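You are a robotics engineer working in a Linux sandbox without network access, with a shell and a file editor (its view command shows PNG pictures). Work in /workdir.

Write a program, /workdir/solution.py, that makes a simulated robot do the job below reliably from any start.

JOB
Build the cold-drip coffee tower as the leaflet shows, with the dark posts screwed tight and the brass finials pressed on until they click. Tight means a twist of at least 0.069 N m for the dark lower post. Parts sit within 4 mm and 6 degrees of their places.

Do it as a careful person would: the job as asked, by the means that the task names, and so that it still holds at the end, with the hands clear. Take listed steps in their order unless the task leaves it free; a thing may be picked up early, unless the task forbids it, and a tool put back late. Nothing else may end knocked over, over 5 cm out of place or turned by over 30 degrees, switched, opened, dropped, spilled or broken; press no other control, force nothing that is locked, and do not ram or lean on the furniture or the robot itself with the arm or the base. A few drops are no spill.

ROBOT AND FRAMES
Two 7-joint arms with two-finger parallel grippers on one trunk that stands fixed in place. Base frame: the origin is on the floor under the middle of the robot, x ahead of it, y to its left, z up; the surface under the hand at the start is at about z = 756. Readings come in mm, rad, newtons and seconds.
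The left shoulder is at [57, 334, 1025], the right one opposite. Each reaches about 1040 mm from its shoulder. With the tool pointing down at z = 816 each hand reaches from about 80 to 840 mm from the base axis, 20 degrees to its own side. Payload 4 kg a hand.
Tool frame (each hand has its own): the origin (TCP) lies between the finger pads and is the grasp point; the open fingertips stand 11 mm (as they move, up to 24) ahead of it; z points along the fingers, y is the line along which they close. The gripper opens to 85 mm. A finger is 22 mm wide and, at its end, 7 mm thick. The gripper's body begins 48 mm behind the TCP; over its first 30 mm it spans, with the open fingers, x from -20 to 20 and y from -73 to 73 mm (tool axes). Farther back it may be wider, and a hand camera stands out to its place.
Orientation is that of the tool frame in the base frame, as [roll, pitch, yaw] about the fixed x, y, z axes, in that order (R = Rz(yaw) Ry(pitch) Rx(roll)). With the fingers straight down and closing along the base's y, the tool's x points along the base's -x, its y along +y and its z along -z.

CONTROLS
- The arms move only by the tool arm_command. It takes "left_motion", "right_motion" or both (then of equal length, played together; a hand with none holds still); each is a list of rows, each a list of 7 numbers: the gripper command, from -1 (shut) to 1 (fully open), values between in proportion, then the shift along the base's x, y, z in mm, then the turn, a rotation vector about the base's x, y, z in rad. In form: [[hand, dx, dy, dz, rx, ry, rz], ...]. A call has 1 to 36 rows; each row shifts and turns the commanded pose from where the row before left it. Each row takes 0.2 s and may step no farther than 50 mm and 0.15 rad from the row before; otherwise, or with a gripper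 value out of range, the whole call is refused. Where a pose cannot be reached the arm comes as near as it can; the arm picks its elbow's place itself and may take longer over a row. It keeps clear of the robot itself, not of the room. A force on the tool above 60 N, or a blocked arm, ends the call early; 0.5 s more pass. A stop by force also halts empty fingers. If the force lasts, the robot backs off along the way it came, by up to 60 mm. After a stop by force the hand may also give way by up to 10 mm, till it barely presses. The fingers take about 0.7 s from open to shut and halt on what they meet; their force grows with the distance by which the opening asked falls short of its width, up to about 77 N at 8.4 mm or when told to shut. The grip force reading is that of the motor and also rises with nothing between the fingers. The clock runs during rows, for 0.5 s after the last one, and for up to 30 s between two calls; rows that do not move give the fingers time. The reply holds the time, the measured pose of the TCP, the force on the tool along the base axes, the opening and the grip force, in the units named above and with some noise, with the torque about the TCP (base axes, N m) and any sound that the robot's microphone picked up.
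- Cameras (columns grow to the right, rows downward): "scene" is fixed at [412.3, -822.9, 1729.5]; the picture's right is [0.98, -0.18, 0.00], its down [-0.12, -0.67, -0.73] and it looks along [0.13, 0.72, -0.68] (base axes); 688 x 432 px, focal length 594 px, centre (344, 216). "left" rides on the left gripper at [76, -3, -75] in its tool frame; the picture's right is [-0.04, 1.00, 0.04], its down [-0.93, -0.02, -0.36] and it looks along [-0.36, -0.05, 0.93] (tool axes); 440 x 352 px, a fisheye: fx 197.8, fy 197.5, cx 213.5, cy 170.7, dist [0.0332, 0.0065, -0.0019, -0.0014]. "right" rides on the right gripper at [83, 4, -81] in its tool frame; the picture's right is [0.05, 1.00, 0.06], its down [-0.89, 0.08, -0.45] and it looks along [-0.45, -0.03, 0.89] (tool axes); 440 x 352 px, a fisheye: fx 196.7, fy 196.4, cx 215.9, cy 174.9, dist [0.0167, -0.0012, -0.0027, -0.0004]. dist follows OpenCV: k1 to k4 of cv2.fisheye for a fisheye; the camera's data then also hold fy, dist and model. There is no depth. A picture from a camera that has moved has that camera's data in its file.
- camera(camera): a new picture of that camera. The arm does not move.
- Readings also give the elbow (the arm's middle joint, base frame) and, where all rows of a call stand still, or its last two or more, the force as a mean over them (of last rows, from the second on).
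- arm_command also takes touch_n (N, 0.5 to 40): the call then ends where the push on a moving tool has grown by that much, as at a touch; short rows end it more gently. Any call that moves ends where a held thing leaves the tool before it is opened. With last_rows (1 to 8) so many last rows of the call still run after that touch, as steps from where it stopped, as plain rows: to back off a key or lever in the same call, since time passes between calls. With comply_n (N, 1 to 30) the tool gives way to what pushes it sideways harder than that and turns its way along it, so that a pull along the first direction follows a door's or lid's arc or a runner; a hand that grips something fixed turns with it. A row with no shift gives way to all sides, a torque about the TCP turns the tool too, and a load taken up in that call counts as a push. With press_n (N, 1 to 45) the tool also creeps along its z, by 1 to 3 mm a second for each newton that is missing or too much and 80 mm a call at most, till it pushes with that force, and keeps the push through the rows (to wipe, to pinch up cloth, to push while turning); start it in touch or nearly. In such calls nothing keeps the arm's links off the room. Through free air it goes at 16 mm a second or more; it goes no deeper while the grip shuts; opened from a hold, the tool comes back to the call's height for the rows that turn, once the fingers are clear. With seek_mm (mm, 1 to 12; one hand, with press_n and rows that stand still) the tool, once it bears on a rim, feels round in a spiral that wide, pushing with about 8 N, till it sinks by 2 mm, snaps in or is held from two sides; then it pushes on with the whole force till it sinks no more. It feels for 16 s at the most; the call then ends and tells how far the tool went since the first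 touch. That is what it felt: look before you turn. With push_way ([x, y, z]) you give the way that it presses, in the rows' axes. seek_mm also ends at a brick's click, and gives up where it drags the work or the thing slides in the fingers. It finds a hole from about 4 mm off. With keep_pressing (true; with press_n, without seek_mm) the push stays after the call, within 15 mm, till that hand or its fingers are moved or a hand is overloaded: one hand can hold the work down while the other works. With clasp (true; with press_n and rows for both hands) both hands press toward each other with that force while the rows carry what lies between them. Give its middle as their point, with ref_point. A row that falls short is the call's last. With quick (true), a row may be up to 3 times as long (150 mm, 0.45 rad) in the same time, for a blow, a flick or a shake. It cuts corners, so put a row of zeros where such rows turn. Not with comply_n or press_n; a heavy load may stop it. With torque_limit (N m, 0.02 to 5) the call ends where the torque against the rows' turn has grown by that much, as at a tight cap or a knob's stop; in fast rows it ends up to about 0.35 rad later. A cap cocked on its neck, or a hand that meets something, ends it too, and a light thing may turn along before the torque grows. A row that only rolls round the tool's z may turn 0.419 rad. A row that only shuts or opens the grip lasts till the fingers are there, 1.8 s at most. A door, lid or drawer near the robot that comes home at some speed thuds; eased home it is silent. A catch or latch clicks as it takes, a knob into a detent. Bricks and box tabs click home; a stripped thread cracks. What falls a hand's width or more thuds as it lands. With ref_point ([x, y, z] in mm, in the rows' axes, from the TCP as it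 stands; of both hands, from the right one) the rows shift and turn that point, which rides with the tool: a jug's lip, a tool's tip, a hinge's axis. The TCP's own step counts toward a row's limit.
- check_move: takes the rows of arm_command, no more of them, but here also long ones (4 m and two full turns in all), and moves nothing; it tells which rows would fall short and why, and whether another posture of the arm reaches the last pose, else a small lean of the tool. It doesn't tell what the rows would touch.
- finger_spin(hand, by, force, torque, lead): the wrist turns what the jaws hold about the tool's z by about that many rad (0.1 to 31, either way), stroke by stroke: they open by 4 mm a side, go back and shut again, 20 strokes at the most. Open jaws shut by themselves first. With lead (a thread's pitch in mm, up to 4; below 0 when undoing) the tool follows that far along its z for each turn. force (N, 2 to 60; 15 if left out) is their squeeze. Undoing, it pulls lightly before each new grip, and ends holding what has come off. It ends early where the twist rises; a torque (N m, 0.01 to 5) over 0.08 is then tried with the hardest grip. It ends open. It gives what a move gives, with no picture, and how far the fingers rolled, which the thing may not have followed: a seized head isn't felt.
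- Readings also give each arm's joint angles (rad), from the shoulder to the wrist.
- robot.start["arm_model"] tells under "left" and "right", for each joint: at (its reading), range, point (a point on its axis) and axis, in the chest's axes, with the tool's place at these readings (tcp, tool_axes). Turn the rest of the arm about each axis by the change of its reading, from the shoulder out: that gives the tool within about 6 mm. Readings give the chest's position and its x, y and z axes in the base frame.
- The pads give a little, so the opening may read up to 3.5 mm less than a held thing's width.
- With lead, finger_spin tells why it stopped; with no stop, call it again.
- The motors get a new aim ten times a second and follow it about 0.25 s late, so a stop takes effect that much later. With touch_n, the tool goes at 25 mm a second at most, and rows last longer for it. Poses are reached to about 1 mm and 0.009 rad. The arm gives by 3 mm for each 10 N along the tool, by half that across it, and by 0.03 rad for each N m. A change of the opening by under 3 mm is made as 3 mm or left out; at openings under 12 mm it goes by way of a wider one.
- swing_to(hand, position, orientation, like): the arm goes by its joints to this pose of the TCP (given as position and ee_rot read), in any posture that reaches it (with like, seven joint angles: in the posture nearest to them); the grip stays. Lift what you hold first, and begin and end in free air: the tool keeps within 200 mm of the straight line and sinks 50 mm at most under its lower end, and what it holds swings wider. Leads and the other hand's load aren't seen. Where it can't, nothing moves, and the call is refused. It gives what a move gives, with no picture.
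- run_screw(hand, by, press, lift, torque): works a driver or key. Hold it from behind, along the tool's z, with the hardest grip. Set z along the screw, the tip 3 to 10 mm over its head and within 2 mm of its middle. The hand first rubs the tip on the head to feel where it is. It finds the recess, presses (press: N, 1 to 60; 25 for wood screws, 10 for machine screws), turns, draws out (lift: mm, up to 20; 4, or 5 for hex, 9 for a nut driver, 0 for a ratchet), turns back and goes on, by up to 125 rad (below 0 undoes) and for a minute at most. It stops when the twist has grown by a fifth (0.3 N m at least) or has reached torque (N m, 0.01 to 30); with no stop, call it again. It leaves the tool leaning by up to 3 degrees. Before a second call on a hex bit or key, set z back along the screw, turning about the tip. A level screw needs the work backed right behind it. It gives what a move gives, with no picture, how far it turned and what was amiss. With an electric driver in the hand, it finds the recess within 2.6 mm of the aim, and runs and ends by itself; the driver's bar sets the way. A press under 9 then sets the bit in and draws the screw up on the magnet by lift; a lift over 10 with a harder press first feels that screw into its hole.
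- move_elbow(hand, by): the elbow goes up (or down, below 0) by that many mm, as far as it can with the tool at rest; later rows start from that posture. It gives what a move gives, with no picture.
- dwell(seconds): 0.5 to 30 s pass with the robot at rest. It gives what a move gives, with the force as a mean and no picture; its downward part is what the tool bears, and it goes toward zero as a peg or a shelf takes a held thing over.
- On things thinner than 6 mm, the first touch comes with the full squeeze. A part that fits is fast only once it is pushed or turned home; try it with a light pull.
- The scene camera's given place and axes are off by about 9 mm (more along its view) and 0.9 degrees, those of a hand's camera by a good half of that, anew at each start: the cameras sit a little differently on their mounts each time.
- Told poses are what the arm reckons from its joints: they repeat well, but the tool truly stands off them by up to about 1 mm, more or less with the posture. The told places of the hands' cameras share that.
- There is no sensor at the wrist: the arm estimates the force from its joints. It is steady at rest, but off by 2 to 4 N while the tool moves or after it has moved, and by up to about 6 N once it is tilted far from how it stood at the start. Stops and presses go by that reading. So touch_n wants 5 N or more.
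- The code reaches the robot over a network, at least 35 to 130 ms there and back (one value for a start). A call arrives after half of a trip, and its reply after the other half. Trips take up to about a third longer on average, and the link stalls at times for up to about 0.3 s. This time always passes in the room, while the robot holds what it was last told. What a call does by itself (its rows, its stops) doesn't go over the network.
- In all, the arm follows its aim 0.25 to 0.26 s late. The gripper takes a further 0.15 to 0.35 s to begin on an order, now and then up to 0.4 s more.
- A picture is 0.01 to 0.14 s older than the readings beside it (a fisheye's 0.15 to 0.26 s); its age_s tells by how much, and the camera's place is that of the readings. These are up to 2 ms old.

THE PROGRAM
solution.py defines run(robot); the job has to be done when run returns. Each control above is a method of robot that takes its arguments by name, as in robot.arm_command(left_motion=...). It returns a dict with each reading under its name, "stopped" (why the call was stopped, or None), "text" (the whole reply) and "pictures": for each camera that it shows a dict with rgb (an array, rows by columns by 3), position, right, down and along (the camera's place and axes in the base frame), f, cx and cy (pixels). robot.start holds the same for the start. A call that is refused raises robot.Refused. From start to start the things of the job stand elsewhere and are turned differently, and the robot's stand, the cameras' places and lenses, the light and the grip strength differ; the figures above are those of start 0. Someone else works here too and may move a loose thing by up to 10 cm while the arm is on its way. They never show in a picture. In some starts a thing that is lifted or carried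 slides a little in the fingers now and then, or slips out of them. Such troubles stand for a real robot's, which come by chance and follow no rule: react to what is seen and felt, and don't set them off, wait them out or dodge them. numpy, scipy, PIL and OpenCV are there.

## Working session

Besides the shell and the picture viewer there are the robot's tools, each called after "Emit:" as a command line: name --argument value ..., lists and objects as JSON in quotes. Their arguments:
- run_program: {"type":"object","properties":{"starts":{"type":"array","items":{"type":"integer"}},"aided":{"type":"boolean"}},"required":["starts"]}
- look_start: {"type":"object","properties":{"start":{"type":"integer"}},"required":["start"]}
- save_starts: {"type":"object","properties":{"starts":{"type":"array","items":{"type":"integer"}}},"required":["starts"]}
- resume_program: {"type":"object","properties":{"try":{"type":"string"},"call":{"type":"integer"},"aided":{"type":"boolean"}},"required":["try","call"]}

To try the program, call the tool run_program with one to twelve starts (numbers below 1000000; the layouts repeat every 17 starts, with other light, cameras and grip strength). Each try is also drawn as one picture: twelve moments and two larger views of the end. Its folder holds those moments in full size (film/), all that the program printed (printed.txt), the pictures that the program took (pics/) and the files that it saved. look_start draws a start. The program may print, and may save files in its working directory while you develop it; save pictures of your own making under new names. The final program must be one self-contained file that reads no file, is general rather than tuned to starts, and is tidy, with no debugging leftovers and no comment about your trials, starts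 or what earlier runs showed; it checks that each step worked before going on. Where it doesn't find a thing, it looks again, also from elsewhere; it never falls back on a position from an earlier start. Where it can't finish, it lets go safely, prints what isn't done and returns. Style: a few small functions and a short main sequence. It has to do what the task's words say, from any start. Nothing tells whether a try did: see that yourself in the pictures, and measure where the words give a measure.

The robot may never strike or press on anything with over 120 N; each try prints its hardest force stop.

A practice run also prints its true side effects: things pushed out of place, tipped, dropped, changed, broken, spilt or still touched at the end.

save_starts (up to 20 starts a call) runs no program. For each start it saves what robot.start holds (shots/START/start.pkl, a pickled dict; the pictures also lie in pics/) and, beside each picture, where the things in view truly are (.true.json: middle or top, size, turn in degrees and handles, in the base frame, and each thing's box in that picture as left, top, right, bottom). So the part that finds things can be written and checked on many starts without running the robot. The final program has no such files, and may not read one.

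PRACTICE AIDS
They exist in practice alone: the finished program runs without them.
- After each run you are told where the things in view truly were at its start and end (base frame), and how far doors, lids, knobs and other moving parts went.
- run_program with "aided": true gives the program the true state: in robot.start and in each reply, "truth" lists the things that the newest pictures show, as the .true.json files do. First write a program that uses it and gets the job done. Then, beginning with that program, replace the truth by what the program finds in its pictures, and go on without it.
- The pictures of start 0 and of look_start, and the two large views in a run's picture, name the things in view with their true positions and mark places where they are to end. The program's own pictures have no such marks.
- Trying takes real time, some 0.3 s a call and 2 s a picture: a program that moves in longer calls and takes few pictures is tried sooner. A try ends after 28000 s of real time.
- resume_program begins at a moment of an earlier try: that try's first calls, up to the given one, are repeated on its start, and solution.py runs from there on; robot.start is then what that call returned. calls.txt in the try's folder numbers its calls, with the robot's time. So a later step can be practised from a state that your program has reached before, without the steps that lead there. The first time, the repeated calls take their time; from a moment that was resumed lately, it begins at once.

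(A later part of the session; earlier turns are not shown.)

```bash
cd /workdir && ls -la src dev && wc -l src/*.py && cat src/a_parts.py src/b_view.py
```

```text
dev:
total 10632
drwxr-xr-x 2 agent agent    4096 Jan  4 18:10 .
drwxr-xr-x 9 agent agent    4096 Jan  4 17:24 ..
-rw-r--r-- 1 agent agent 1476847 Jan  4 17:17 a.png
-rw-r--r-- 1 agent agent 1849239 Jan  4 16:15 b.png
-rwxr-xr-x 1 agent agent     279 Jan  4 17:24 build.sh
-rw-r--r-- 1 agent agent 2163601 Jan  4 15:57 c.png
-rw-r--r-- 1 agent agent    3509 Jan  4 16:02 cal0.py
-rw-r--r-- 1 agent agent    1645 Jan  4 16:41 cal9.pkl
-rw-r--r-- 1 agent agent     327 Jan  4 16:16 cal_s0.pkl
-rw-r--r-- 1 agent agent    2878 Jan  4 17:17 common.py
-rwxr-xr-x 1 agent agent     482 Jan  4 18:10 lg.sh
-rw-r--r-- 1 agent agent    1269 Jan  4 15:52 lib0.py
-rw-r--r-- 1 agent agent    2993 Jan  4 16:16 mot0.py
-rw-r--r-- 1 agent agent    1541 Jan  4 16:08 ortho.py
-rw-r--r-- 1 agent agent    2462 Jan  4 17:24 prof.py
-rw-r--r-- 1 agent agent    1680 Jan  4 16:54 sur.py
-rw-r--r-- 1 agent agent    1919 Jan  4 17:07 t.py
-rw-r--r-- 1 agent agent    1954 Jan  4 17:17 t2.py
-rw-r--r-- 1 agent agent     851 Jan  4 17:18 t3.py
-rw-r--r-- 1 agent agent 5319341 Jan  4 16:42 tones.pkl
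-rw-r--r-- 1 agent agent    3282 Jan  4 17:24 wrap.py

src:
total 80
drwxr-xr-x 2 agent agent  4096 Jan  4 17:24 .
drwxr-xr-x 9 agent agent  4096 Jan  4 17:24 ..
-rw-r--r-- 1 agent agent 10653 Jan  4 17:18 a_parts.py
-rw-r--r-- 1 agent agent  7074 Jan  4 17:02 b_view.py
-rw-r--r-- 1 agent agent  9565 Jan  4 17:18 c_find.py
-rw-r--r-- 1 agent agent  6318 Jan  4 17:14 d_arm.py
-rw-r--r-- 1 agent agent  9462 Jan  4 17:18 e_bench.py
-rw-r--r-- 1 agent agent  4244 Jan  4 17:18 f_work.py
-rw-r--r-- 1 agent agent   682 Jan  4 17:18 g_a_steps.py
-rw-r--r-- 1 agent agent  5619 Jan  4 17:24 g_steps.py
  239 src/a_parts.py
  140 src/b_view.py
  174 src/c_find.py
  119 src/d_arm.py
  176 src/e_bench.py
   76 src/f_work.py
   14 src/g_a_steps.py
  122 src/g_steps.py
 1060 total
"""Builds the cold-drip coffee tower.

Every part is a solid of revolution. Parts are found by fitting their outlines to pictures from the
hand cameras, which are first calibrated against each other's views. Lengths are in mm, angles in rad.
"""
import functools
import itertools
from dataclasses import dataclass, replace

import cv2
import numpy as np
from scipy.linalg import block_diag
from scipy.optimize import least_squares
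from scipy.spatial.transform import Rotation

X, Y, UP = np.eye(3)


def unit(v):
    return v / (np.linalg.norm(v, axis=-1, keepdims=True) + 1e-12)


def turn(rotvec):
    return Rotation.from_rotvec(rotvec).as_matrix()


def rotvec(R):
    return Rotation.from_matrix(R).as_rotvec()


def swing(axis):
    """The shortest rotation vector that takes the vertical to `axis`."""
    side = np.cross(UP, axis) + 1e-9 * X
    return unit(side) * np.arctan2(np.linalg.norm(side, axis=-1), axis[..., 2])[..., None]


def heading(angle):
    return np.stack([np.cos(angle), np.sin(angle), np.zeros_like(angle)], -1)


def grid(*ranges):
    return np.stack(np.meshgrid(*ranges, indexing="ij"), -1).reshape(-1, len(ranges)).astype(float)


# ---------------------------------------------------------------- the parts

BRASS, DARK, PALE, GLASS, WHITE, BLACK = range(6)

# Sections from the foot up, at the kit's nominal size: bottom, top, bottom radius, top radius, material.
SECTIONS = {
    "base": [(4, 18.5, 84.2, 84.9, DARK), (18.5, 20.5, 84.9, 82.9, DARK)],
    "stud": [(1, 11.7, 2.8, 2.8, BRASS)],
    "dark post": [(0, 20.6, 8.1, 8.1, BRASS), (20.6, 106, 8.1, 8.1, DARK), (106, 142.5, 3.4, 3.4, BRASS)],
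    "pale post": [(0, 108, 8.3, 8.3, PALE), (108, 126.3, 3.4, 3.4, BRASS)],
    "shelf": [(0, 9.2, 77.1, 77.4, DARK)],
    "carafe": [(0, 3.5, 30.5, 33.5, GLASS), (3.5, 45.5, 33.5, 33.6, GLASS), (45.5, 61.5, 33.6, 22, GLASS),
               (61.5, 77.2, 22, 22.2, GLASS)],
    "funnel": [(0, 10.4, 17.5, 18, WHITE), (10.4, 24.8, 25.2, 25.6, WHITE)],
    "chamber": [(0, 3, 17.5, 20.2, GLASS), (3, 18, 20.2, 20.2, GLASS), (18, 70, 27, 27, GLASS),
                (70, 80, 27.6, 27.6, BRASS)],
    "filter": [(0, 5.3, 15, 16.2, WHITE), (5.3, 78, 1.9, 1.9, WHITE), (78, 91.3, 6, 6, BLACK)],
    "finial": [(0, 14.3, 9.5, 9.5, BRASS), (14.3, 19.5, 9.5, 7, BRASS), (19.5, 23.2, 7, 1, BRASS)],
    "globe": [(0, 3.5, 16.5, 19.5, GLASS), (3.5, 15, 19.5, 19.5, GLASS), (15, 24, 26.6, 34.3, GLASS),
              (24, 35, 34.3, 40.2, GLASS), (35, 52, 40.2, 40.5, GLASS), (52, 62, 40.5, 35.5, GLASS),
              (62, 73, 35.5, 25, GLASS), (73, 89.2, 25, 25.5, GLASS)],
    "lid": [(0, 7, 21, 21.5, DARK), (7, 12.3, 26.3, 26.2, DARK), (12.3, 27.5, 7.8, 7.8, BRASS)],
}
CORNERS = 62.2 * heading(np.arange(3) * 2 * np.pi / 3)

# Rings, rims and holes on a part's faces: x, y, z, radius, half the ring's thickness,
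# and the sine of the least elevation from which it shows (below zero: from underneath).
MARKS = {
    "base": [(0, 0, 24.2, 37.3, -2.2, 0.2), (0, 0, 24.2, 37.3, 2.2, 0.2)],
    "shelf": [(0, 0, 7.4, 21.4, 0, 0.2)] + [(x, y, 8.5, 4.5, 0, 0.3) for x, y, _ in CORNERS],
    "funnel": [(0, 0, 24.8, 25.5, 0, 0.2), (0, 0, 4, 4.2, 0, 0.82)],
    "finial": [(0, 0, 0, 4, 0, -0.35)],
}


@dataclass(eq=False)
class Part:
    kind: str
    foot: np.ndarray
    R: np.ndarray
    scale: float

    @property
    def axis(self):
        return self.R[:, 2]

    @property
    def sections(self):
        return np.array(SECTIONS[self.kind]) * ([self.scale] * 4 + [1])

    @property
    def height(self):
        return SECTIONS[self.kind][-1][1] * self.scale

    @property
    def radius(self):
        return self.sections[:, 2:4].max()

    @property
    def bulk(self):
        """Radius of a sphere about the middle that holds the part."""
        return np.hypot(self.radius, self.height / 2)

    @property
    def middle(self):
        return self.foot + self.axis * self.height / 2

    @property
    def lowest(self):
        s = self.sections
        return self.foot[2] + (s[:, :2] * self.axis[2] - s[:, 2:4] * np.hypot(*self.axis[:2])).min()

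    @property
    def highest(self):
        s = self.sections
        return self.foot[2] + (s[:, :2] * self.axis[2] + s[:, 2:4] * np.hypot(*self.axis[:2])).max()

    @property
    def upright(self):
        return self.axis[2] > 0.998

    def surface(self):
        """Points spread over the part's sides."""
        rings = [(z0 + t * (z1 - z0), r0 + t * (r1 - r0)) for z0, z1, r0, r1, _ in SECTIONS[self.kind]
                 for t in np.linspace(0, 1, 2 + int((z1 - z0) / 15))]
        return self.at(np.vstack([z * UP + r * heading(np.linspace(0, 2 * np.pi, 5 + int(r / 3))[1:]) for z, r in rings]))

    def at(self, point):
        """Where a point of the nominal part is."""
        return self.foot + np.asarray(point) * self.scale @ self.R.T

    def moved(self, shift, R=np.eye(3), about=np.zeros(3)):
        return replace(self, foot=about + shift + R @ (self.foot - about), R=R @ self.R)

    def distance(self, points):
        """Distance of points from the part's outside; below zero within it."""
        q = (points - self.foot) @ self.R
        rho, z = np.hypot(q[..., 0], q[..., 1])[..., None], q[..., 2:]
        z0, z1, r0, r1, _ = self.sections.T
        side = (rho - r0 - (r1 - r0) * np.clip((z - z0) / (z1 - z0), 0, 1)) * (z1 - z0) / np.hypot(z1 - z0, r1 - r0)
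        end = np.maximum(z0 - z, z - z1)
        return (np.hypot(side.clip(0), end.clip(0)) + np.maximum(side, end).clip(None, 0)).min(-1)

    def material_seen(self, eye, points, before=False):
        """The material that the rays from `eye` through (or only up to) `points` meet first; -1 for none."""
        e, d = (eye - self.foot) @ self.R, unit(points - eye) @ self.R
        z0, z1, r0, r1, material = self.sections.T
        dx, dy, dz = d[..., :1], d[..., 1:2], d[..., 2:] + 1e-9
        slope, flat = (r1 - r0) / (z1 - z0), dx * dx + dy * dy + 1e-12
        nearest = -(e[0] * dx + e[1] * dy) / flat
        miss = np.hypot(e[0] + nearest * dx, e[1] + nearest * dy)
        deepest = nearest + slope * dz * miss / np.sqrt(flat * np.maximum(flat - (slope * dz) ** 2, 1e-12))
        t0, t1 = (z0 - e[2]) / dz, (z1 - e[2]) / dz
        end = np.linalg.norm(points - eye, axis=-1, keepdims=True) - 3 if before else np.inf
        first, last = np.minimum(t0, t1).clip(0), np.maximum(t0, t1).clip(None, end)
        t = np.clip(deepest, first, last)
        hit = (np.hypot(e[0] + t * dx, e[1] + t * dy) < r0 + slope * (e[2] + t * dz - z0)) & (first < last)
        return np.where(hit.any(-1), material[np.where(hit, t0 + t1, np.inf).argmin(-1)], -1).astype(int)

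    def outline(self, eye):
        """Points on the edges that show from `eye`, and the directions across these edges."""
        e = (eye - self.foot) @ self.R
        sections = self.sections
        curves = [circle(e, 0, 0, z, r) for z, r in np.unique(sections[:, [0, 2, 1, 3]].reshape(-1, 2), axis=0)]
        for z0, z1, r0, r1, _ in sections:
            cos = (r0 + (r1 - r0) * (e[2] - z0) / (z1 - z0)) / (np.hypot(e[0], e[1]) + 1e-9)
            for sign in (-1, 1) if abs(cos) < 1 else ():
                out = heading(np.arctan2(e[1], e[0]) + sign * np.arccos(cos))
                start, along = r0 * out + z0 * UP, (r1 - r0) * out + (z1 - z0) * UP
                across = np.cross(along, unit(start - e))
                n = 1 + int(np.linalg.norm(across) / 2.5)
                curves.append((start + np.outer(np.arange(0.5, n) / n, along), np.tile(unit(across), (n, 1))))
        count = sum(len(points) for points, _ in curves)
        curves += [circle(e, *np.multiply(mark, self.scale))
                   for *mark, least in MARKS.get(self.kind, []) if unit(e - mark[:3])[2] / least > 1]
        points, across = (np.vstack(rows) @ self.R.T for rows in zip(*curves))
        points += self.foot
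        one, other = self.material_seen(eye, np.array([points + 0.2 * across, points - 0.2 * across]))
        shows = (one != other) | (np.arange(len(points)) >= count)
        return points[shows], across[shows]


def circle(eye, x, y, z, radius, thickness=0):
    """Points on the edge of a level ring as seen from `eye`, and the directions across that edge."""
    angles = np.linspace(0, 2 * np.pi, int(8 * np.sqrt(radius)), endpoint=False)
    points = [x, y, z] + radius * heading(angles)
    across = unit(np.cross(heading(angles + np.pi / 2), points - eye))
    return points + thickness * across, across


def studs(base):
    return [Part("stud", base.at(corner + 21 * UP), base.R, base.scale) for corner in CORNERS]


class Box:
    """An obstacle that spans from `low` to `high` in the axes `R` at `origin`."""

    def __init__(self, origin, R, low, high):
        self.middle, self.R, self.half = origin + R @ np.add(low, high) / 2, R, np.subtract(high, low) / 2
        self.bulk = np.linalg.norm(self.half)

    def distance(self, points):
        return np.linalg.norm((abs((points - self.middle) @ self.R) - self.half).clip(0), axis=-1)


# ---------------------------------------------------------------- the hand's shape

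def fingertip(opening):
    """How far the fingertips stand ahead of the TCP."""
    return np.sqrt(57 ** 2 - (opening / 2 - 5.5) ** 2) - 32.5


def balls(start, end, half_width, radius):
    """A strip of spheres (x, y, z, radius) from one (y, z) to another in the tool frame."""
    steps = np.linspace(start, end, 1 + int(np.ceil(np.linalg.norm(np.subtract(end, start)) / (1.3 * radius))))
    xs = np.linspace(radius - half_width, half_width - radius, 1 + int(np.ceil(1.5 * (half_width / radius - 1))))
    return [(x, y, z, radius) for x in xs for y, z in steps]


def hand_spheres(opening, lens):
    """Spheres that fill the gripper, its camera at `lens` and the wrist, in the tool frame."""
    y, tip = opening / 2, fingertip(opening)
    knuckle = (min(62, 53 + opening / 5), -66 - opening / 4.5)
    finger = np.array(balls((y + 3.5, tip - 3), (y + 3.5, tip - 8), 11.5, 3.5)
                      + balls((y + 7, tip - 13), (y + 7, tip - 36), 11.5, 7)
                      + balls((y + 7, tip - 45), (y + 24, tip - 51), 14, 7)
                      + balls((y + 24, tip - 51), knuckle, 14, 8)
                      + balls((y + 7, tip - 47), (13, -75), 20, 7)
                      + balls((0, -64), (26, -78), 21, 16))
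    rest = ([(0, 0, z, 42) for z in range(-135, -310, -34)]
            + [(-45, y, z, 16) for y in (-7, 7) for z in (-95, -112)]
            + [(62, y, -161, 23) for y in (-28, 0, 28)]
            + [(lens[0] + 7, lens[1], lens[2] - 17, 26)])
    return np.vstack([finger, finger * [1, -1, 1, 1], rest])


# ---------------------------------------------------------------- pictures

class View:
    """A picture from a hand camera. `error` is that camera's mounting error: a shift and a turn in its own axes."""

    def __init__(self, picture, tool, opening, error):
        self.picture, self.tool, self.opening = picture, tool, opening
        told = np.array([picture["right"], picture["down"], picture["along"]]).T
        self.told = np.array(picture["position"], float), Rotation.from_matrix(told).as_matrix()
        self.smooth = cv2.GaussianBlur(picture["rgb"].astype(np.float32), (0, 0), 0.6) + 12
        self.likeness = None
        self.correct(error)

    def camera(self, error):
        eye, R = self.told
        return eye + R @ error[:3], R @ turn(error[3:])

    def correct(self, error):
        self.error, (self.eye, self.R) = error, self.camera(error)
        self.open = np.zeros(self.smooth.shape[:2], np.float32)
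        cv2.circle(self.open, (round(self.picture["cx"]), round(self.picture["cy"])), 213, 1, -1)
        spheres = hand_spheres(self.opening, np.zeros(3))
        spheres = spheres[spheres[:, 3] < 20]
        centres = self.tool[0] + spheres[:, :3] @ self.tool[1].T
        sizes = 260 * spheres[:, 3] / np.linalg.norm(centres - self.eye, axis=1) + 4
        for (u, v), size in zip(self.project(centres), sizes):
            cv2.circle(self.open, (round(u), round(v)), round(size), 0, -1)

    def classify(self, board):
        """Rates each pixel's likeness to each material; points on the board give the light's colour."""
        tone = np.log(self.smooth) @ OPPONENT
        seen = sample(tone, self.project(board[self.shows(board)]))
        seen = seen if len(seen) > 20 else tone[self.open > 0]
        tone -= np.median(seen[seen[:, 0] >= np.percentile(seen[:, 0], 40)], 0)
        odds = []
        for mean, trend, spread in COLOURS:
            root = np.linalg.cholesky(np.outer(trend, trend) + np.diag(spread) ** 2)
            off = (((tone - mean) @ np.linalg.inv(root).T) ** 2).sum(-1)
            odds.append((1 + off / 8) ** -5.5 / np.linalg.det(root))
        self.likeness = np.dstack(np.sqrt(odds[:BLACK + 1] / np.max(odds, 0)) * self.open).astype(np.float32)

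    def shows(self, points, others=()):
        """Which points lie in the picture, hidden neither by the hand nor by other parts."""
        visible = sample(self.open, self.project(points)) > 0.99
        for other in others if len(points) else ():
            sight = unit(points - self.eye)
            if np.linalg.norm(np.cross(sight, other.middle - self.eye), axis=1).min() < other.bulk:
                hidden = other.material_seen(self.eye, points, before=True)
                visible &= hidden < 0
        return visible

    def stretch(self, angle):
        return np.polyval([*self.picture["dist"][::-1], 1], angle * angle)

    def project(self, points):
        q, p = (points - self.eye) @ self.R, self.picture
        off = np.hypot(q[..., 0], q[..., 1]) + 1e-9
        angle = np.minimum(np.arctan2(off, q[..., 2]), 1.6)
        return q[..., :2] * (angle * self.stretch(angle) / off)[..., None] * [p["f"], p["fy"]] + [p["cx"], p["cy"]]

    def rays(self, pixels):
        """Directions through pixels, in the camera's axes."""
        p = self.picture
        q = (pixels - [p["cx"], p["cy"]]) / [p["f"], p["fy"]]
        angle = off = np.linalg.norm(q, axis=-1, keepdims=True)
        for _ in range(8):
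            angle = off / self.stretch(angle)
        return np.concatenate([unit(q) * np.sin(angle), np.cos(angle)], -1)


# Turns log RGB into lightness, redness and yellowness.
OPPONENT = np.array([[1 / 3, 1, 0.5], [1 / 3, -1, 0.5], [1 / 3, 0, -1]], np.float32)

# Mean, main trend and spread of each material's colour beside the board's; then board, table and all else.
COLOURS = [
    ((-0.48, 0.11, 0.48), (-0.24, 0.06, 0.20), (0.22, 0.05, 0.05)),
    ((-0.77, 0.10, -0.02), (-0.14, 0.04, 0.08), (0.18, 0.035, 0.04)),
    ((-0.38, 0.09, 0.16), (-0.25, 0.035, 0.08), (0.22, 0.025, 0.04)),
    ((0.05, -0.15, -0.22), (-0.05, 0.03, 0.05), (0.14, 0.025, 0.04)),
    ((0.10, -0.11, -0.27), (-0.15, 0.03, 0.06), (0.23, 0.02, 0.04)),
    ((-0.80, -0.08, -0.25), (-0.12, 0.04, 0.09), (0.25, 0.025, 0.05)),
    ((-0.05, 0.00, 0.01), (-0.10, 0.018, 0.035), (0.15, 0.016, 0.025)),
    ((0.12, -0.01, -0.04), (-0.11, 0.03, 0.11), (0.18, 0.05, 0.05)),
    ((-0.30, 0.00, 0.00), (0.00, 0.00, 0.00), (1.00, 0.40, 0.60)),
]


def sample(image, pixels):
    flat = pixels.reshape(-1, 2).astype(np.float32)
    padded = np.pad(flat, ((0, 256 - len(flat) % 256), (0, 0))).reshape(-1, 256, 2)
    values = cv2.remap(image, padded, None, cv2.INTER_LINEAR).reshape(-1, *image.shape[2:])
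    return values[:len(flat)].reshape(pixels.shape[:-1] + image.shape[2:])


def features(view):
    grey = cv2.cvtColor(view.picture["rgb"], cv2.COLOR_RGB2GRAY)
    sift = cv2.SIFT_create(contrastThreshold=0.01, enable_precise_upscale=True)
    keys, patterns = sift.detectAndCompute(grey, view.open.astype(np.uint8))
    return view.rays(np.array([k.pt for k in keys])), np.sqrt(patterns / patterns.sum(1, keepdims=True))


def mismatch(pair, error):
    """By how many pixels the matched rays of two views miss each other."""
    (eye_a, Ra), (eye_b, Rb) = pair[0].camera(error), pair[1].camera(error)
    a, b, baseline = pair[2] @ Ra.T, pair[3] @ Rb.T, unit(eye_b - eye_a)
    na, nb = np.cross(baseline, a), np.cross(baseline, b)
    return pair[0].picture["f"] * (na * b).sum(1) / np.sqrt((na * na + nb * nb).sum(1))


def calibrate(views):
    """The mounting error with which the views of one camera agree best, and their matched rays."""
    error, pairs = np.zeros(6), []
    for (one, (rays_a, a)), (other, (rays_b, b)) in itertools.combinations([(v, features(v)) for v in views], 2):
        if np.linalg.norm(one.eye - other.eye) > 30:
            found = [m for m, second in cv2.BFMatcher().knnMatch(a, b, k=2) if m.distance < 0.82 * second.distance]
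            a, b = rays_a[[m.queryIdx for m in found]], rays_b[[m.trainIdx for m in found]]
            likely = abs(mismatch((one, other, a, b), error)) < 15
            pairs.append((one, other, a[likely], b[likely]))
    for tolerance in (4, 1.2, 0.4):
        error = least_squares(lambda e: np.concatenate([mismatch(pair, e) for pair in pairs]), error,
                              loss="cauchy", f_scale=tolerance, x_scale=[1, 1, 1, 0.003, 0.003, 0.003]).x
    for view in views:
        view.correct(error)
    return error, pairs



def triangulate(pairs):
    """The points in which matched rays meet."""
    points = []
    for pair in pairs:
        one, other = pair[:2]
        a, b = pair[2] @ one.R.T, pair[3] @ other.R.T
        normal = np.cross(a, b)
        parallax = np.linalg.norm(normal, axis=1) + 1e-9
        depth = (np.cross(other.eye - one.eye, b) * normal).sum(1) / parallax ** 2
        good = (abs(mismatch(pair, one.error)) < 0.7) & (parallax > 0.15) & (depth > 100)
        points.append(one.eye + depth[good, None] * a[good])
    return np.vstack(points)
```

```bash
cd /workdir && cat src/c_find.py src/d_arm.py
```

```text
# ---------------------------------------------------------------- fitting and finding

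def edges(view, group, others, reach):
    """Looks for the picture's edges within `reach` pixels of a group's outline.

    Gives the outline points, their pixel shift for each mm, the edges' offsets and how surely each is an edge.
    """
    outlines = []
    for part in group:
        points, across = part.outline(view.eye)
        visible = view.shows(points, [other for other in (*group, *others) if other is not part])
        outlines.append((points[visible], across[visible]))
    points, across = map(np.vstack, zip(*outlines))
    pixels = view.project(points)
    slopes = view.project(points[:, None] + np.eye(3)) - pixels[:, None]
    along = unit(np.einsum("ni,nij->nj", np.cross(across, points - view.eye), slopes))
    normal = along[:, ::-1] * [1, -1]
    offsets = np.arange(-round(2 * reach) - 2, round(2 * reach) + 3) / 2
    line = pixels[:, None] + offsets[:, None] * normal[:, None]
    one, other = (sample(view.smooth, line + side * along[:, None]) @ OPPONENT for side in (-0.8, 0.8))
    weight = [1, 1.5, 1.3] / ((one + other)[..., :1].mean(1, keepdims=True) / 2 + 10)
    strength = np.linalg.norm(((one + other)[:, 2:] - (one + other)[:, :-2]) / 2 * weight, axis=-1)
    askew = np.linalg.norm((one - other)[:, 1:-1] / 1.6 * weight, axis=-1)
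    before, here, after = strength[:, :-2], strength[:, 1:-1], strength[:, 2:]
    peaks = here * (here >= before) * (here >= after)
    best = np.arange(len(points)), (np.sqrt(peaks) * np.exp(-0.7 * (offsets[2:-2] / reach) ** 2)).argmax(1)
    fine = 0.25 * (before - after)[best] / ((before + after - 2 * here)[best] - 1e-9)
    sure = peaks[best] ** 2 / (peaks[best] ** 2 + 4 * askew[:, 1:-1][best] ** 2 + 0.035 ** 2)
    return points, np.einsum("nij,nj->ni", slopes, normal), offsets[2:-2][best[1]] + fine.clip(-0.3, 0.3), sure


# How far a fit may go: shifts along x, y and z, turns about them, and the change of size.
FREE = (20, 20, 20, 0.5, 0.5, 0.5, 1e-6)
LEVEL = (20, 20, 20, 1e-5, 1e-5, 0.5, 1e-6)
SLIDING = (20, 20, 0.05, 1e-5, 1e-5, 0.5, 1e-6)
SIZING = (20, 20, 20, 1e-5, 1e-5, 0.5, 0.05)


def fit(group, views, others, freedom, reach=3, axes=np.eye(3)):
    """Moves a group of parts as one until its outline lies on the views' edges. Also gives the share that does."""
    stiffness = block_diag(axes, axes, 1) / freedom
    total, prior = np.zeros(7), stiffness @ stiffness.T
    while True:
        centre, matrix, vector, supported, counted = group[0].middle, prior.copy(), -prior @ total, 0, 0.3
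        for view in views:
            points, slope, offset, sure = edges(view, group, others, max(reach, 1.5))
            rows = np.c_[slope, np.cross(points - centre, slope), (slope * (points - centre)).sum(1)]
            weight = sure / (1 + (offset / (0.6 * max(reach, 1.5))) ** 2) ** 2 * 200 / (len(points) + 50)
            matrix += rows.T * weight @ rows
            vector += rows.T * weight @ offset
            supported += (sure / (1 + (offset / 1.1) ** 4)).sum() / (len(points) + 30)
            counted += len(points) / (len(points) + 30)
        step = np.linalg.solve(matrix, vector) * 1.3
        total += step
        group = [part.moved(step[:3] + step[6] * (part.foot - centre), turn(step[3:6]), centre) for part in group]
        group = [replace(part, scale=part.scale * (1 + step[6])) for part in group]
        reach *= 0.9 if np.linalg.norm(step[:3]) > 0.7 else 0.75
        if reach < 1:
            return group, supported / counted


@functools.cache
def probes(kind):
    """Points in and round a nominal part, the material that each tests for, and what its presence counts."""
    found = []
    sections = SECTIONS[kind]
    sizes = [np.sqrt((z1 - z0 + r0) * r0) for z0, z1, r0, _, _ in sections]
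    for (z0, z1, r0, r1, material), size in zip(sections, sizes):
        n = int(np.ceil(16 * size / sum(sizes)))
        beside = 1.1 * max(s[2] for s in sections if s[4] == material) + 7
        for t in np.arange(0.5, n) / n:
            out, height, r = heading(1.2 * len(found)), (z0 + t * (z1 - z0)) * UP, r0 + t * (r1 - r0)
            found += [(*(height + max(r - 5, 0) * out), material, 1), (*(height - beside * out), material, -0.6)]
    found = np.array(found)
    return found[:, :3], found[:, 3].astype(int), found[:, 4] * 2 / len(found)


def likeness(views, points):
    """How much the points look like each material, as a mean over the views, near ones counting more."""
    total, weights = 0, 0.15
    for view in views:
        pixels, weight = view.project(points), 1 / (1 + (((points - view.eye) / 350) ** 2).sum(-1) ** 2)
        total = total + weight[..., None] * sample(view.likeness, pixels)
        weights = weights + weight * sample(view.open, pixels)
    return (total / weights[..., None]).astype(np.float32)


def nearest_views(views, point, count=7):
    showing = [view for view in views if view.shows(point + grid([-15, 15], [-15, 15], [0])).any()]
    return sorted(showing, key=lambda view: np.linalg.norm(view.eye - point))[:count]


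def with_best_turn(part, views):
    """A base or shelf turned so that its three corners lie on the studs or holes."""
    angles = np.radians(np.arange(0, 360, 2))
    height = 27 if part.kind == "base" else 8
    ring = [part.at(r * heading(angles) + height * UP) for r in (62, 51, 72)]
    if part.kind == "base":
        signal = likeness(views, ring[0])[:, BRASS]
    else:
        signal = 0
        for view in views:
            on, inner, outer = (np.log(sample(view.smooth, view.project(r)).mean(-1) + 1) for r in ring)
            signal = signal + view.shows(ring[0]) * np.minimum(abs(on - inner), abs(on - outer)).clip(0, 0.4)
    signal = signal.reshape(3, -1).sum(0)
    best = angles[(signal + 0.7 * (np.roll(signal, 1) + np.roll(signal, -1))).argmax()]
    return replace(part, R=part.R @ turn(best * UP))


class Space:
    """A box over the table, cut into cells whose colours are known from the views."""
    CELL = 4

    def __init__(self, views, low, high):
        self.views, self.low = views, np.array(low)
        xs, ys, zs = (np.arange(a, b, self.CELL) for a, b in zip(low, high))
        self.cells = np.array([likeness(views, grid(xs, ys, [z])).T.reshape(-1, len(xs), len(ys)) for z in zs])

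    def matches(self, part):
        """The shifts over the table at which the part's colours agree best with the cells, and how well."""
        points, materials, counts = probes(part.kind)
        cells = np.round((part.at(points) - [*part.middle[:2], self.low[2]]) / self.CELL).astype(int)
        agreement = sum(np.float32(count) * np.roll(self.cells[np.clip(k, 0, len(self.cells) - 1), material], (-i, -j), (0, 1))
                        for (i, j, k), material, count in zip(cells, materials, counts))
        i, j = np.nonzero((agreement > 0.1) & (agreement == cv2.dilate(agreement, np.ones((5, 5)))))
        return (self.low + self.CELL * np.c_[i, j, i] - part.middle) * [1, 1, 0], agreement[i, j]

    def guesses(self, kind, scale, levels, axes, known):
        """Likely poses of a part that rests on one of the levels with one of the axes, the best first."""
        found = []
        for level, R in itertools.product(levels, turn(swing(axes))):
            part = Part(kind, np.zeros(3), R, scale)
            part = part.moved((level - part.lowest) * UP)
            shifts, scores = self.matches(part)
            found.append((part.middle + shifts, np.tile(part.axis, (len(scores), 1)), scores))
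        middles, axes, scores = map(np.concatenate, zip(*found))
        for other in known:
            scores[other.distance(middles) < 3] = 0
        while scores.any():
            k = scores.argmax()
            yield Part(kind, middles[k] - axes[k] * part.height / 2, turn(swing(axes[k])), scale)
            apart, askew = (np.linalg.norm(rows - rows[k], axis=1) for rows in (middles, axes))
            scores[apart < 10 + part.radius] *= 0.93
            scores[apart + askew * part.bulk < 7 + 0.3 * part.radius] = 0


def refine(part, views, others, freedom):
    """Fits one part to the views that show it best, and rates the result by its edges and its colours."""
    views = nearest_views(views, part.middle)
    if not views:
        return part, 0
    (part,), support = fit([part], views, others, freedom, 3 + part.radius / 15)
    if part.kind in ("base", "shelf"):
        part = with_best_turn(part, views)
        (part, *_), support = fit([part] + (studs(part) if part.kind == "base" else []), views, others, freedom, 2.5)
    points, materials, counts = probes(part.kind)
    colour = likeness(views, part.at(points))[np.arange(len(points)), materials] @ counts
    return part, support * np.clip(colour / 0.3, 0, 1)


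def leaflet_box(points):
    """The leaflet and the room behind it, from points of which most lie on its face."""
    a, b, c = points[np.random.default_rng(0).integers(len(points), size=(3, 600))]
    near = abs(((points - a[:, None]) * unit(np.cross(b - a, c - a))[:, None]).sum(-1)) < 4
    near[np.linalg.norm(np.cross(b - a, c - a), axis=1) < 500] = False
    points = points[near[near.sum(1).argmax()]]
    middle = points.mean(0)
    normal = np.linalg.svd(points - middle, full_matrices=False)[2][2]
    normal *= np.sign(normal[2])
    along = unit(np.cross(UP, normal))
    R = np.array([along, np.cross(normal, along), normal]).T
    low, high = np.percentile((points - middle) @ R, [0.3, 99.7], axis=0) * [1, 1, 0]
    return Box(middle, R, low - [35, 150, 150], high + [35, 50, 0])


# ---------------------------------------------------------------- the arms

SHOULDER, UPPER_ARM, FOREARM, HAND = np.array([60, 330, 1025]), 420.8, 314.4, 309
DOWN = np.diag([-1.0, 1, -1])


class Setback(Exception):
    """A step did not go as planned."""


def attitude(yaw, tilt):
    """The tool pointing down, turned about the vertical and tilted about the line along which it closes."""
    return turn(np.multiply.outer(yaw, UP)) @ DOWN @ turn(np.multiply.outer(tilt, Y))


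class Arm:
    """One arm. A pose is a pair: the TCP's position and the tool's rotation matrix; a path is a pair of arrays."""

    def __init__(self, robot, side):
        self.robot, self.side = robot, side
        self.mirror = np.array([1, 1 if side == "left" else -1, 1])
        self.rest = np.array([340, 540, 1180]) * self.mirror, attitude(np.pi, 0)
        self.camera_error, self.grip, self.aim = np.zeros(6), 85, None
        self.load = None  # the part that is held, in the tool frame
        self.read(robot.start)
        self.lens = (robot.start["pictures"][side]["position"] - self.position) @ self.R

    def read(self, reply):
        """Takes the readings, and keeps the reckoned aim within the arm's accuracy of them."""
        self.position, self.force = (np.array(reply[f"{self.side}_{key}"]) for key in ("position", "force"))
        self.R = Rotation.from_euler("xyz", reply[f"{self.side}_ee_rot"]).as_matrix()
        self.width, self.angles = reply[f"{self.side}_width"], np.array(reply[f"{self.side}_joint angles"])
        position, R = (self.position, self.R) if self.aim is None or reply["stopped"] else self.aim
        self.aim = (self.position + 0.8 * (position - self.position).clip(-0.5, 0.5),
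                    turn(0.8 * rotvec(R @ self.R.T).clip(-0.0045, 0.0045)) @ self.R)
        return reply

    def call(self, control, **arguments):
        return self.read(getattr(self.robot, control)(hand=self.side, **arguments))

    def follow(self, path, **options):
        """Plays a path up to its end or to a stop; gives the last reply."""
        for first in range(0, len(path[0]), 36):
            rows = []
            for position, R in zip(path[0][first:first + 36], path[1][first:first + 36]):
                rows.append([self.grip / 42.5 - 1, *(position - self.aim[0]), *rotvec(R @ self.aim[1].T)])
                self.aim = position, R
            reply = self.read(self.robot.arm_command(**{f"{self.side}_motion": np.array(rows).tolist()}, **options))
            if reply["stopped"]:
                break
        return reply

    def move(self, position, R=None, step=30, **options):
        return self.follow(self.path(self.aim, (position, self.aim[1] if R is None else R), step), **options)

    def reach(self, position, R):
        """Moves through free air, and makes sure of getting there."""
        if np.linalg.norm(position - self.aim[0]) + 100 * np.linalg.norm(R - self.aim[1]) > 0.3:
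            stopped = self.move(position, R)["stopped"]
            if stopped or np.linalg.norm(position - self.position) + 100 * np.linalg.norm(R - self.R) > 8:
                raise Setback(stopped or "the arm fell short")

    def stay(self, rows, **options):
        return self.follow(([self.aim[0]] * rows, [self.aim[1]] * rows), **options)

    def set_grip(self, width):
        self.grip = np.clip(width, 0, 85)
        self.stay(1)

    def look(self):
        self.read(self.robot.dwell(seconds=0.5))
        picture = self.robot.camera(camera=self.side)["pictures"][self.side]
        return View(picture, (self.position, self.R), self.width, self.camera_error)

    def tour(self, origin, axes, poses):
        """Takes views from those of the poses that are in reach, and goes back to rest."""
        views = []
        for *place, yaw, tilt in poses:
            pose = origin + axes @ (place * self.mirror), attitude(*np.radians([yaw * self.mirror[1], tilt]))
            if self.slack(*self.path(self.aim, pose)).min() > 0:
                self.reach(*pose)
                views.append(self.look())
        self.reach(*self.rest)
        return views

    def swing_to(self, position, R):
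        """Goes to a pose by the joints, into the posture with the elbow up."""
        self.call("swing_to", position=position.tolist(), orientation=Rotation.from_matrix(R).as_euler("xyz").tolist(),
                  like=self.joints(position, R).tolist())

    def joints(self, position, R):
        """The joint angles for a pose, with the elbow straight up."""
        x, y, z = np.moveaxis((position - HAND * R[..., 2]) * self.mirror - SHOULDER, -1, 0)
        cos = (x * x + y * y + z * z - UPPER_ARM ** 2 - FOREARM ** 2) / (2 * UPPER_ARM * FOREARM)
        pan, elbow = np.arctan2(y, x), np.arccos(np.clip(cos, -1, 1))
        lean = np.arctan2(np.hypot(x, y), z) - np.arctan2(FOREARM * np.sin(elbow), UPPER_ARM + FOREARM * np.cos(elbow))
        W = (turn(np.multiply.outer(-lean - elbow, Y)) @ turn(np.multiply.outer(-pan, UP))
             @ (R * np.outer(self.mirror, self.mirror)))
        return np.stack([-pan, lean, 0 * pan, elbow, np.arctan2(W[..., 1, 2], W[..., 0, 2]),
                         np.arccos(W[..., 2, 2].clip(-1, 1)), np.arctan2(-W[..., 2, 1], W[..., 2, 0])], -1)

    def slack(self, position, R):
        """By how much the tightest joint stays within its comfortable range; below zero if it does not."""
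        angles = self.joints(position, R)
        return np.minimum(angles - [-1.3, -0.4, -1, 0.35, -2, 0.25, -2.6], [1.25, 1.6, 1, 2.4, 2, 1.95, 2.6] - angles).min(-1)

    def path(self, start, end, step=30):
        """The straight path between two poses, on which the wrist rolls the way that its range allows."""
        ends = []
        for position, R in (start, end):
            lean, angles = swing(-R[:, 2]), self.joints(position, R)
            yaw = rotvec(turn(-lean) @ R @ DOWN)[2]
            windings = np.round((self.mirror[1] * (np.pi - angles[0] - angles[6]) - yaw) / (2 * np.pi))
            ends.append(np.r_[position, lean, UP * (yaw + 2 * np.pi * windings)])
        shift, lean, yaw = np.linalg.norm((ends[1] - ends[0]).reshape(3, 3), axis=1)
        steps = np.linspace(*ends, 2 + int(max(shift / step, (lean + yaw) / 0.145)))[1:]
        return steps[:, :3], turn(steps[:, 3:6]) @ turn(steps[:, 6:]) @ DOWN
```

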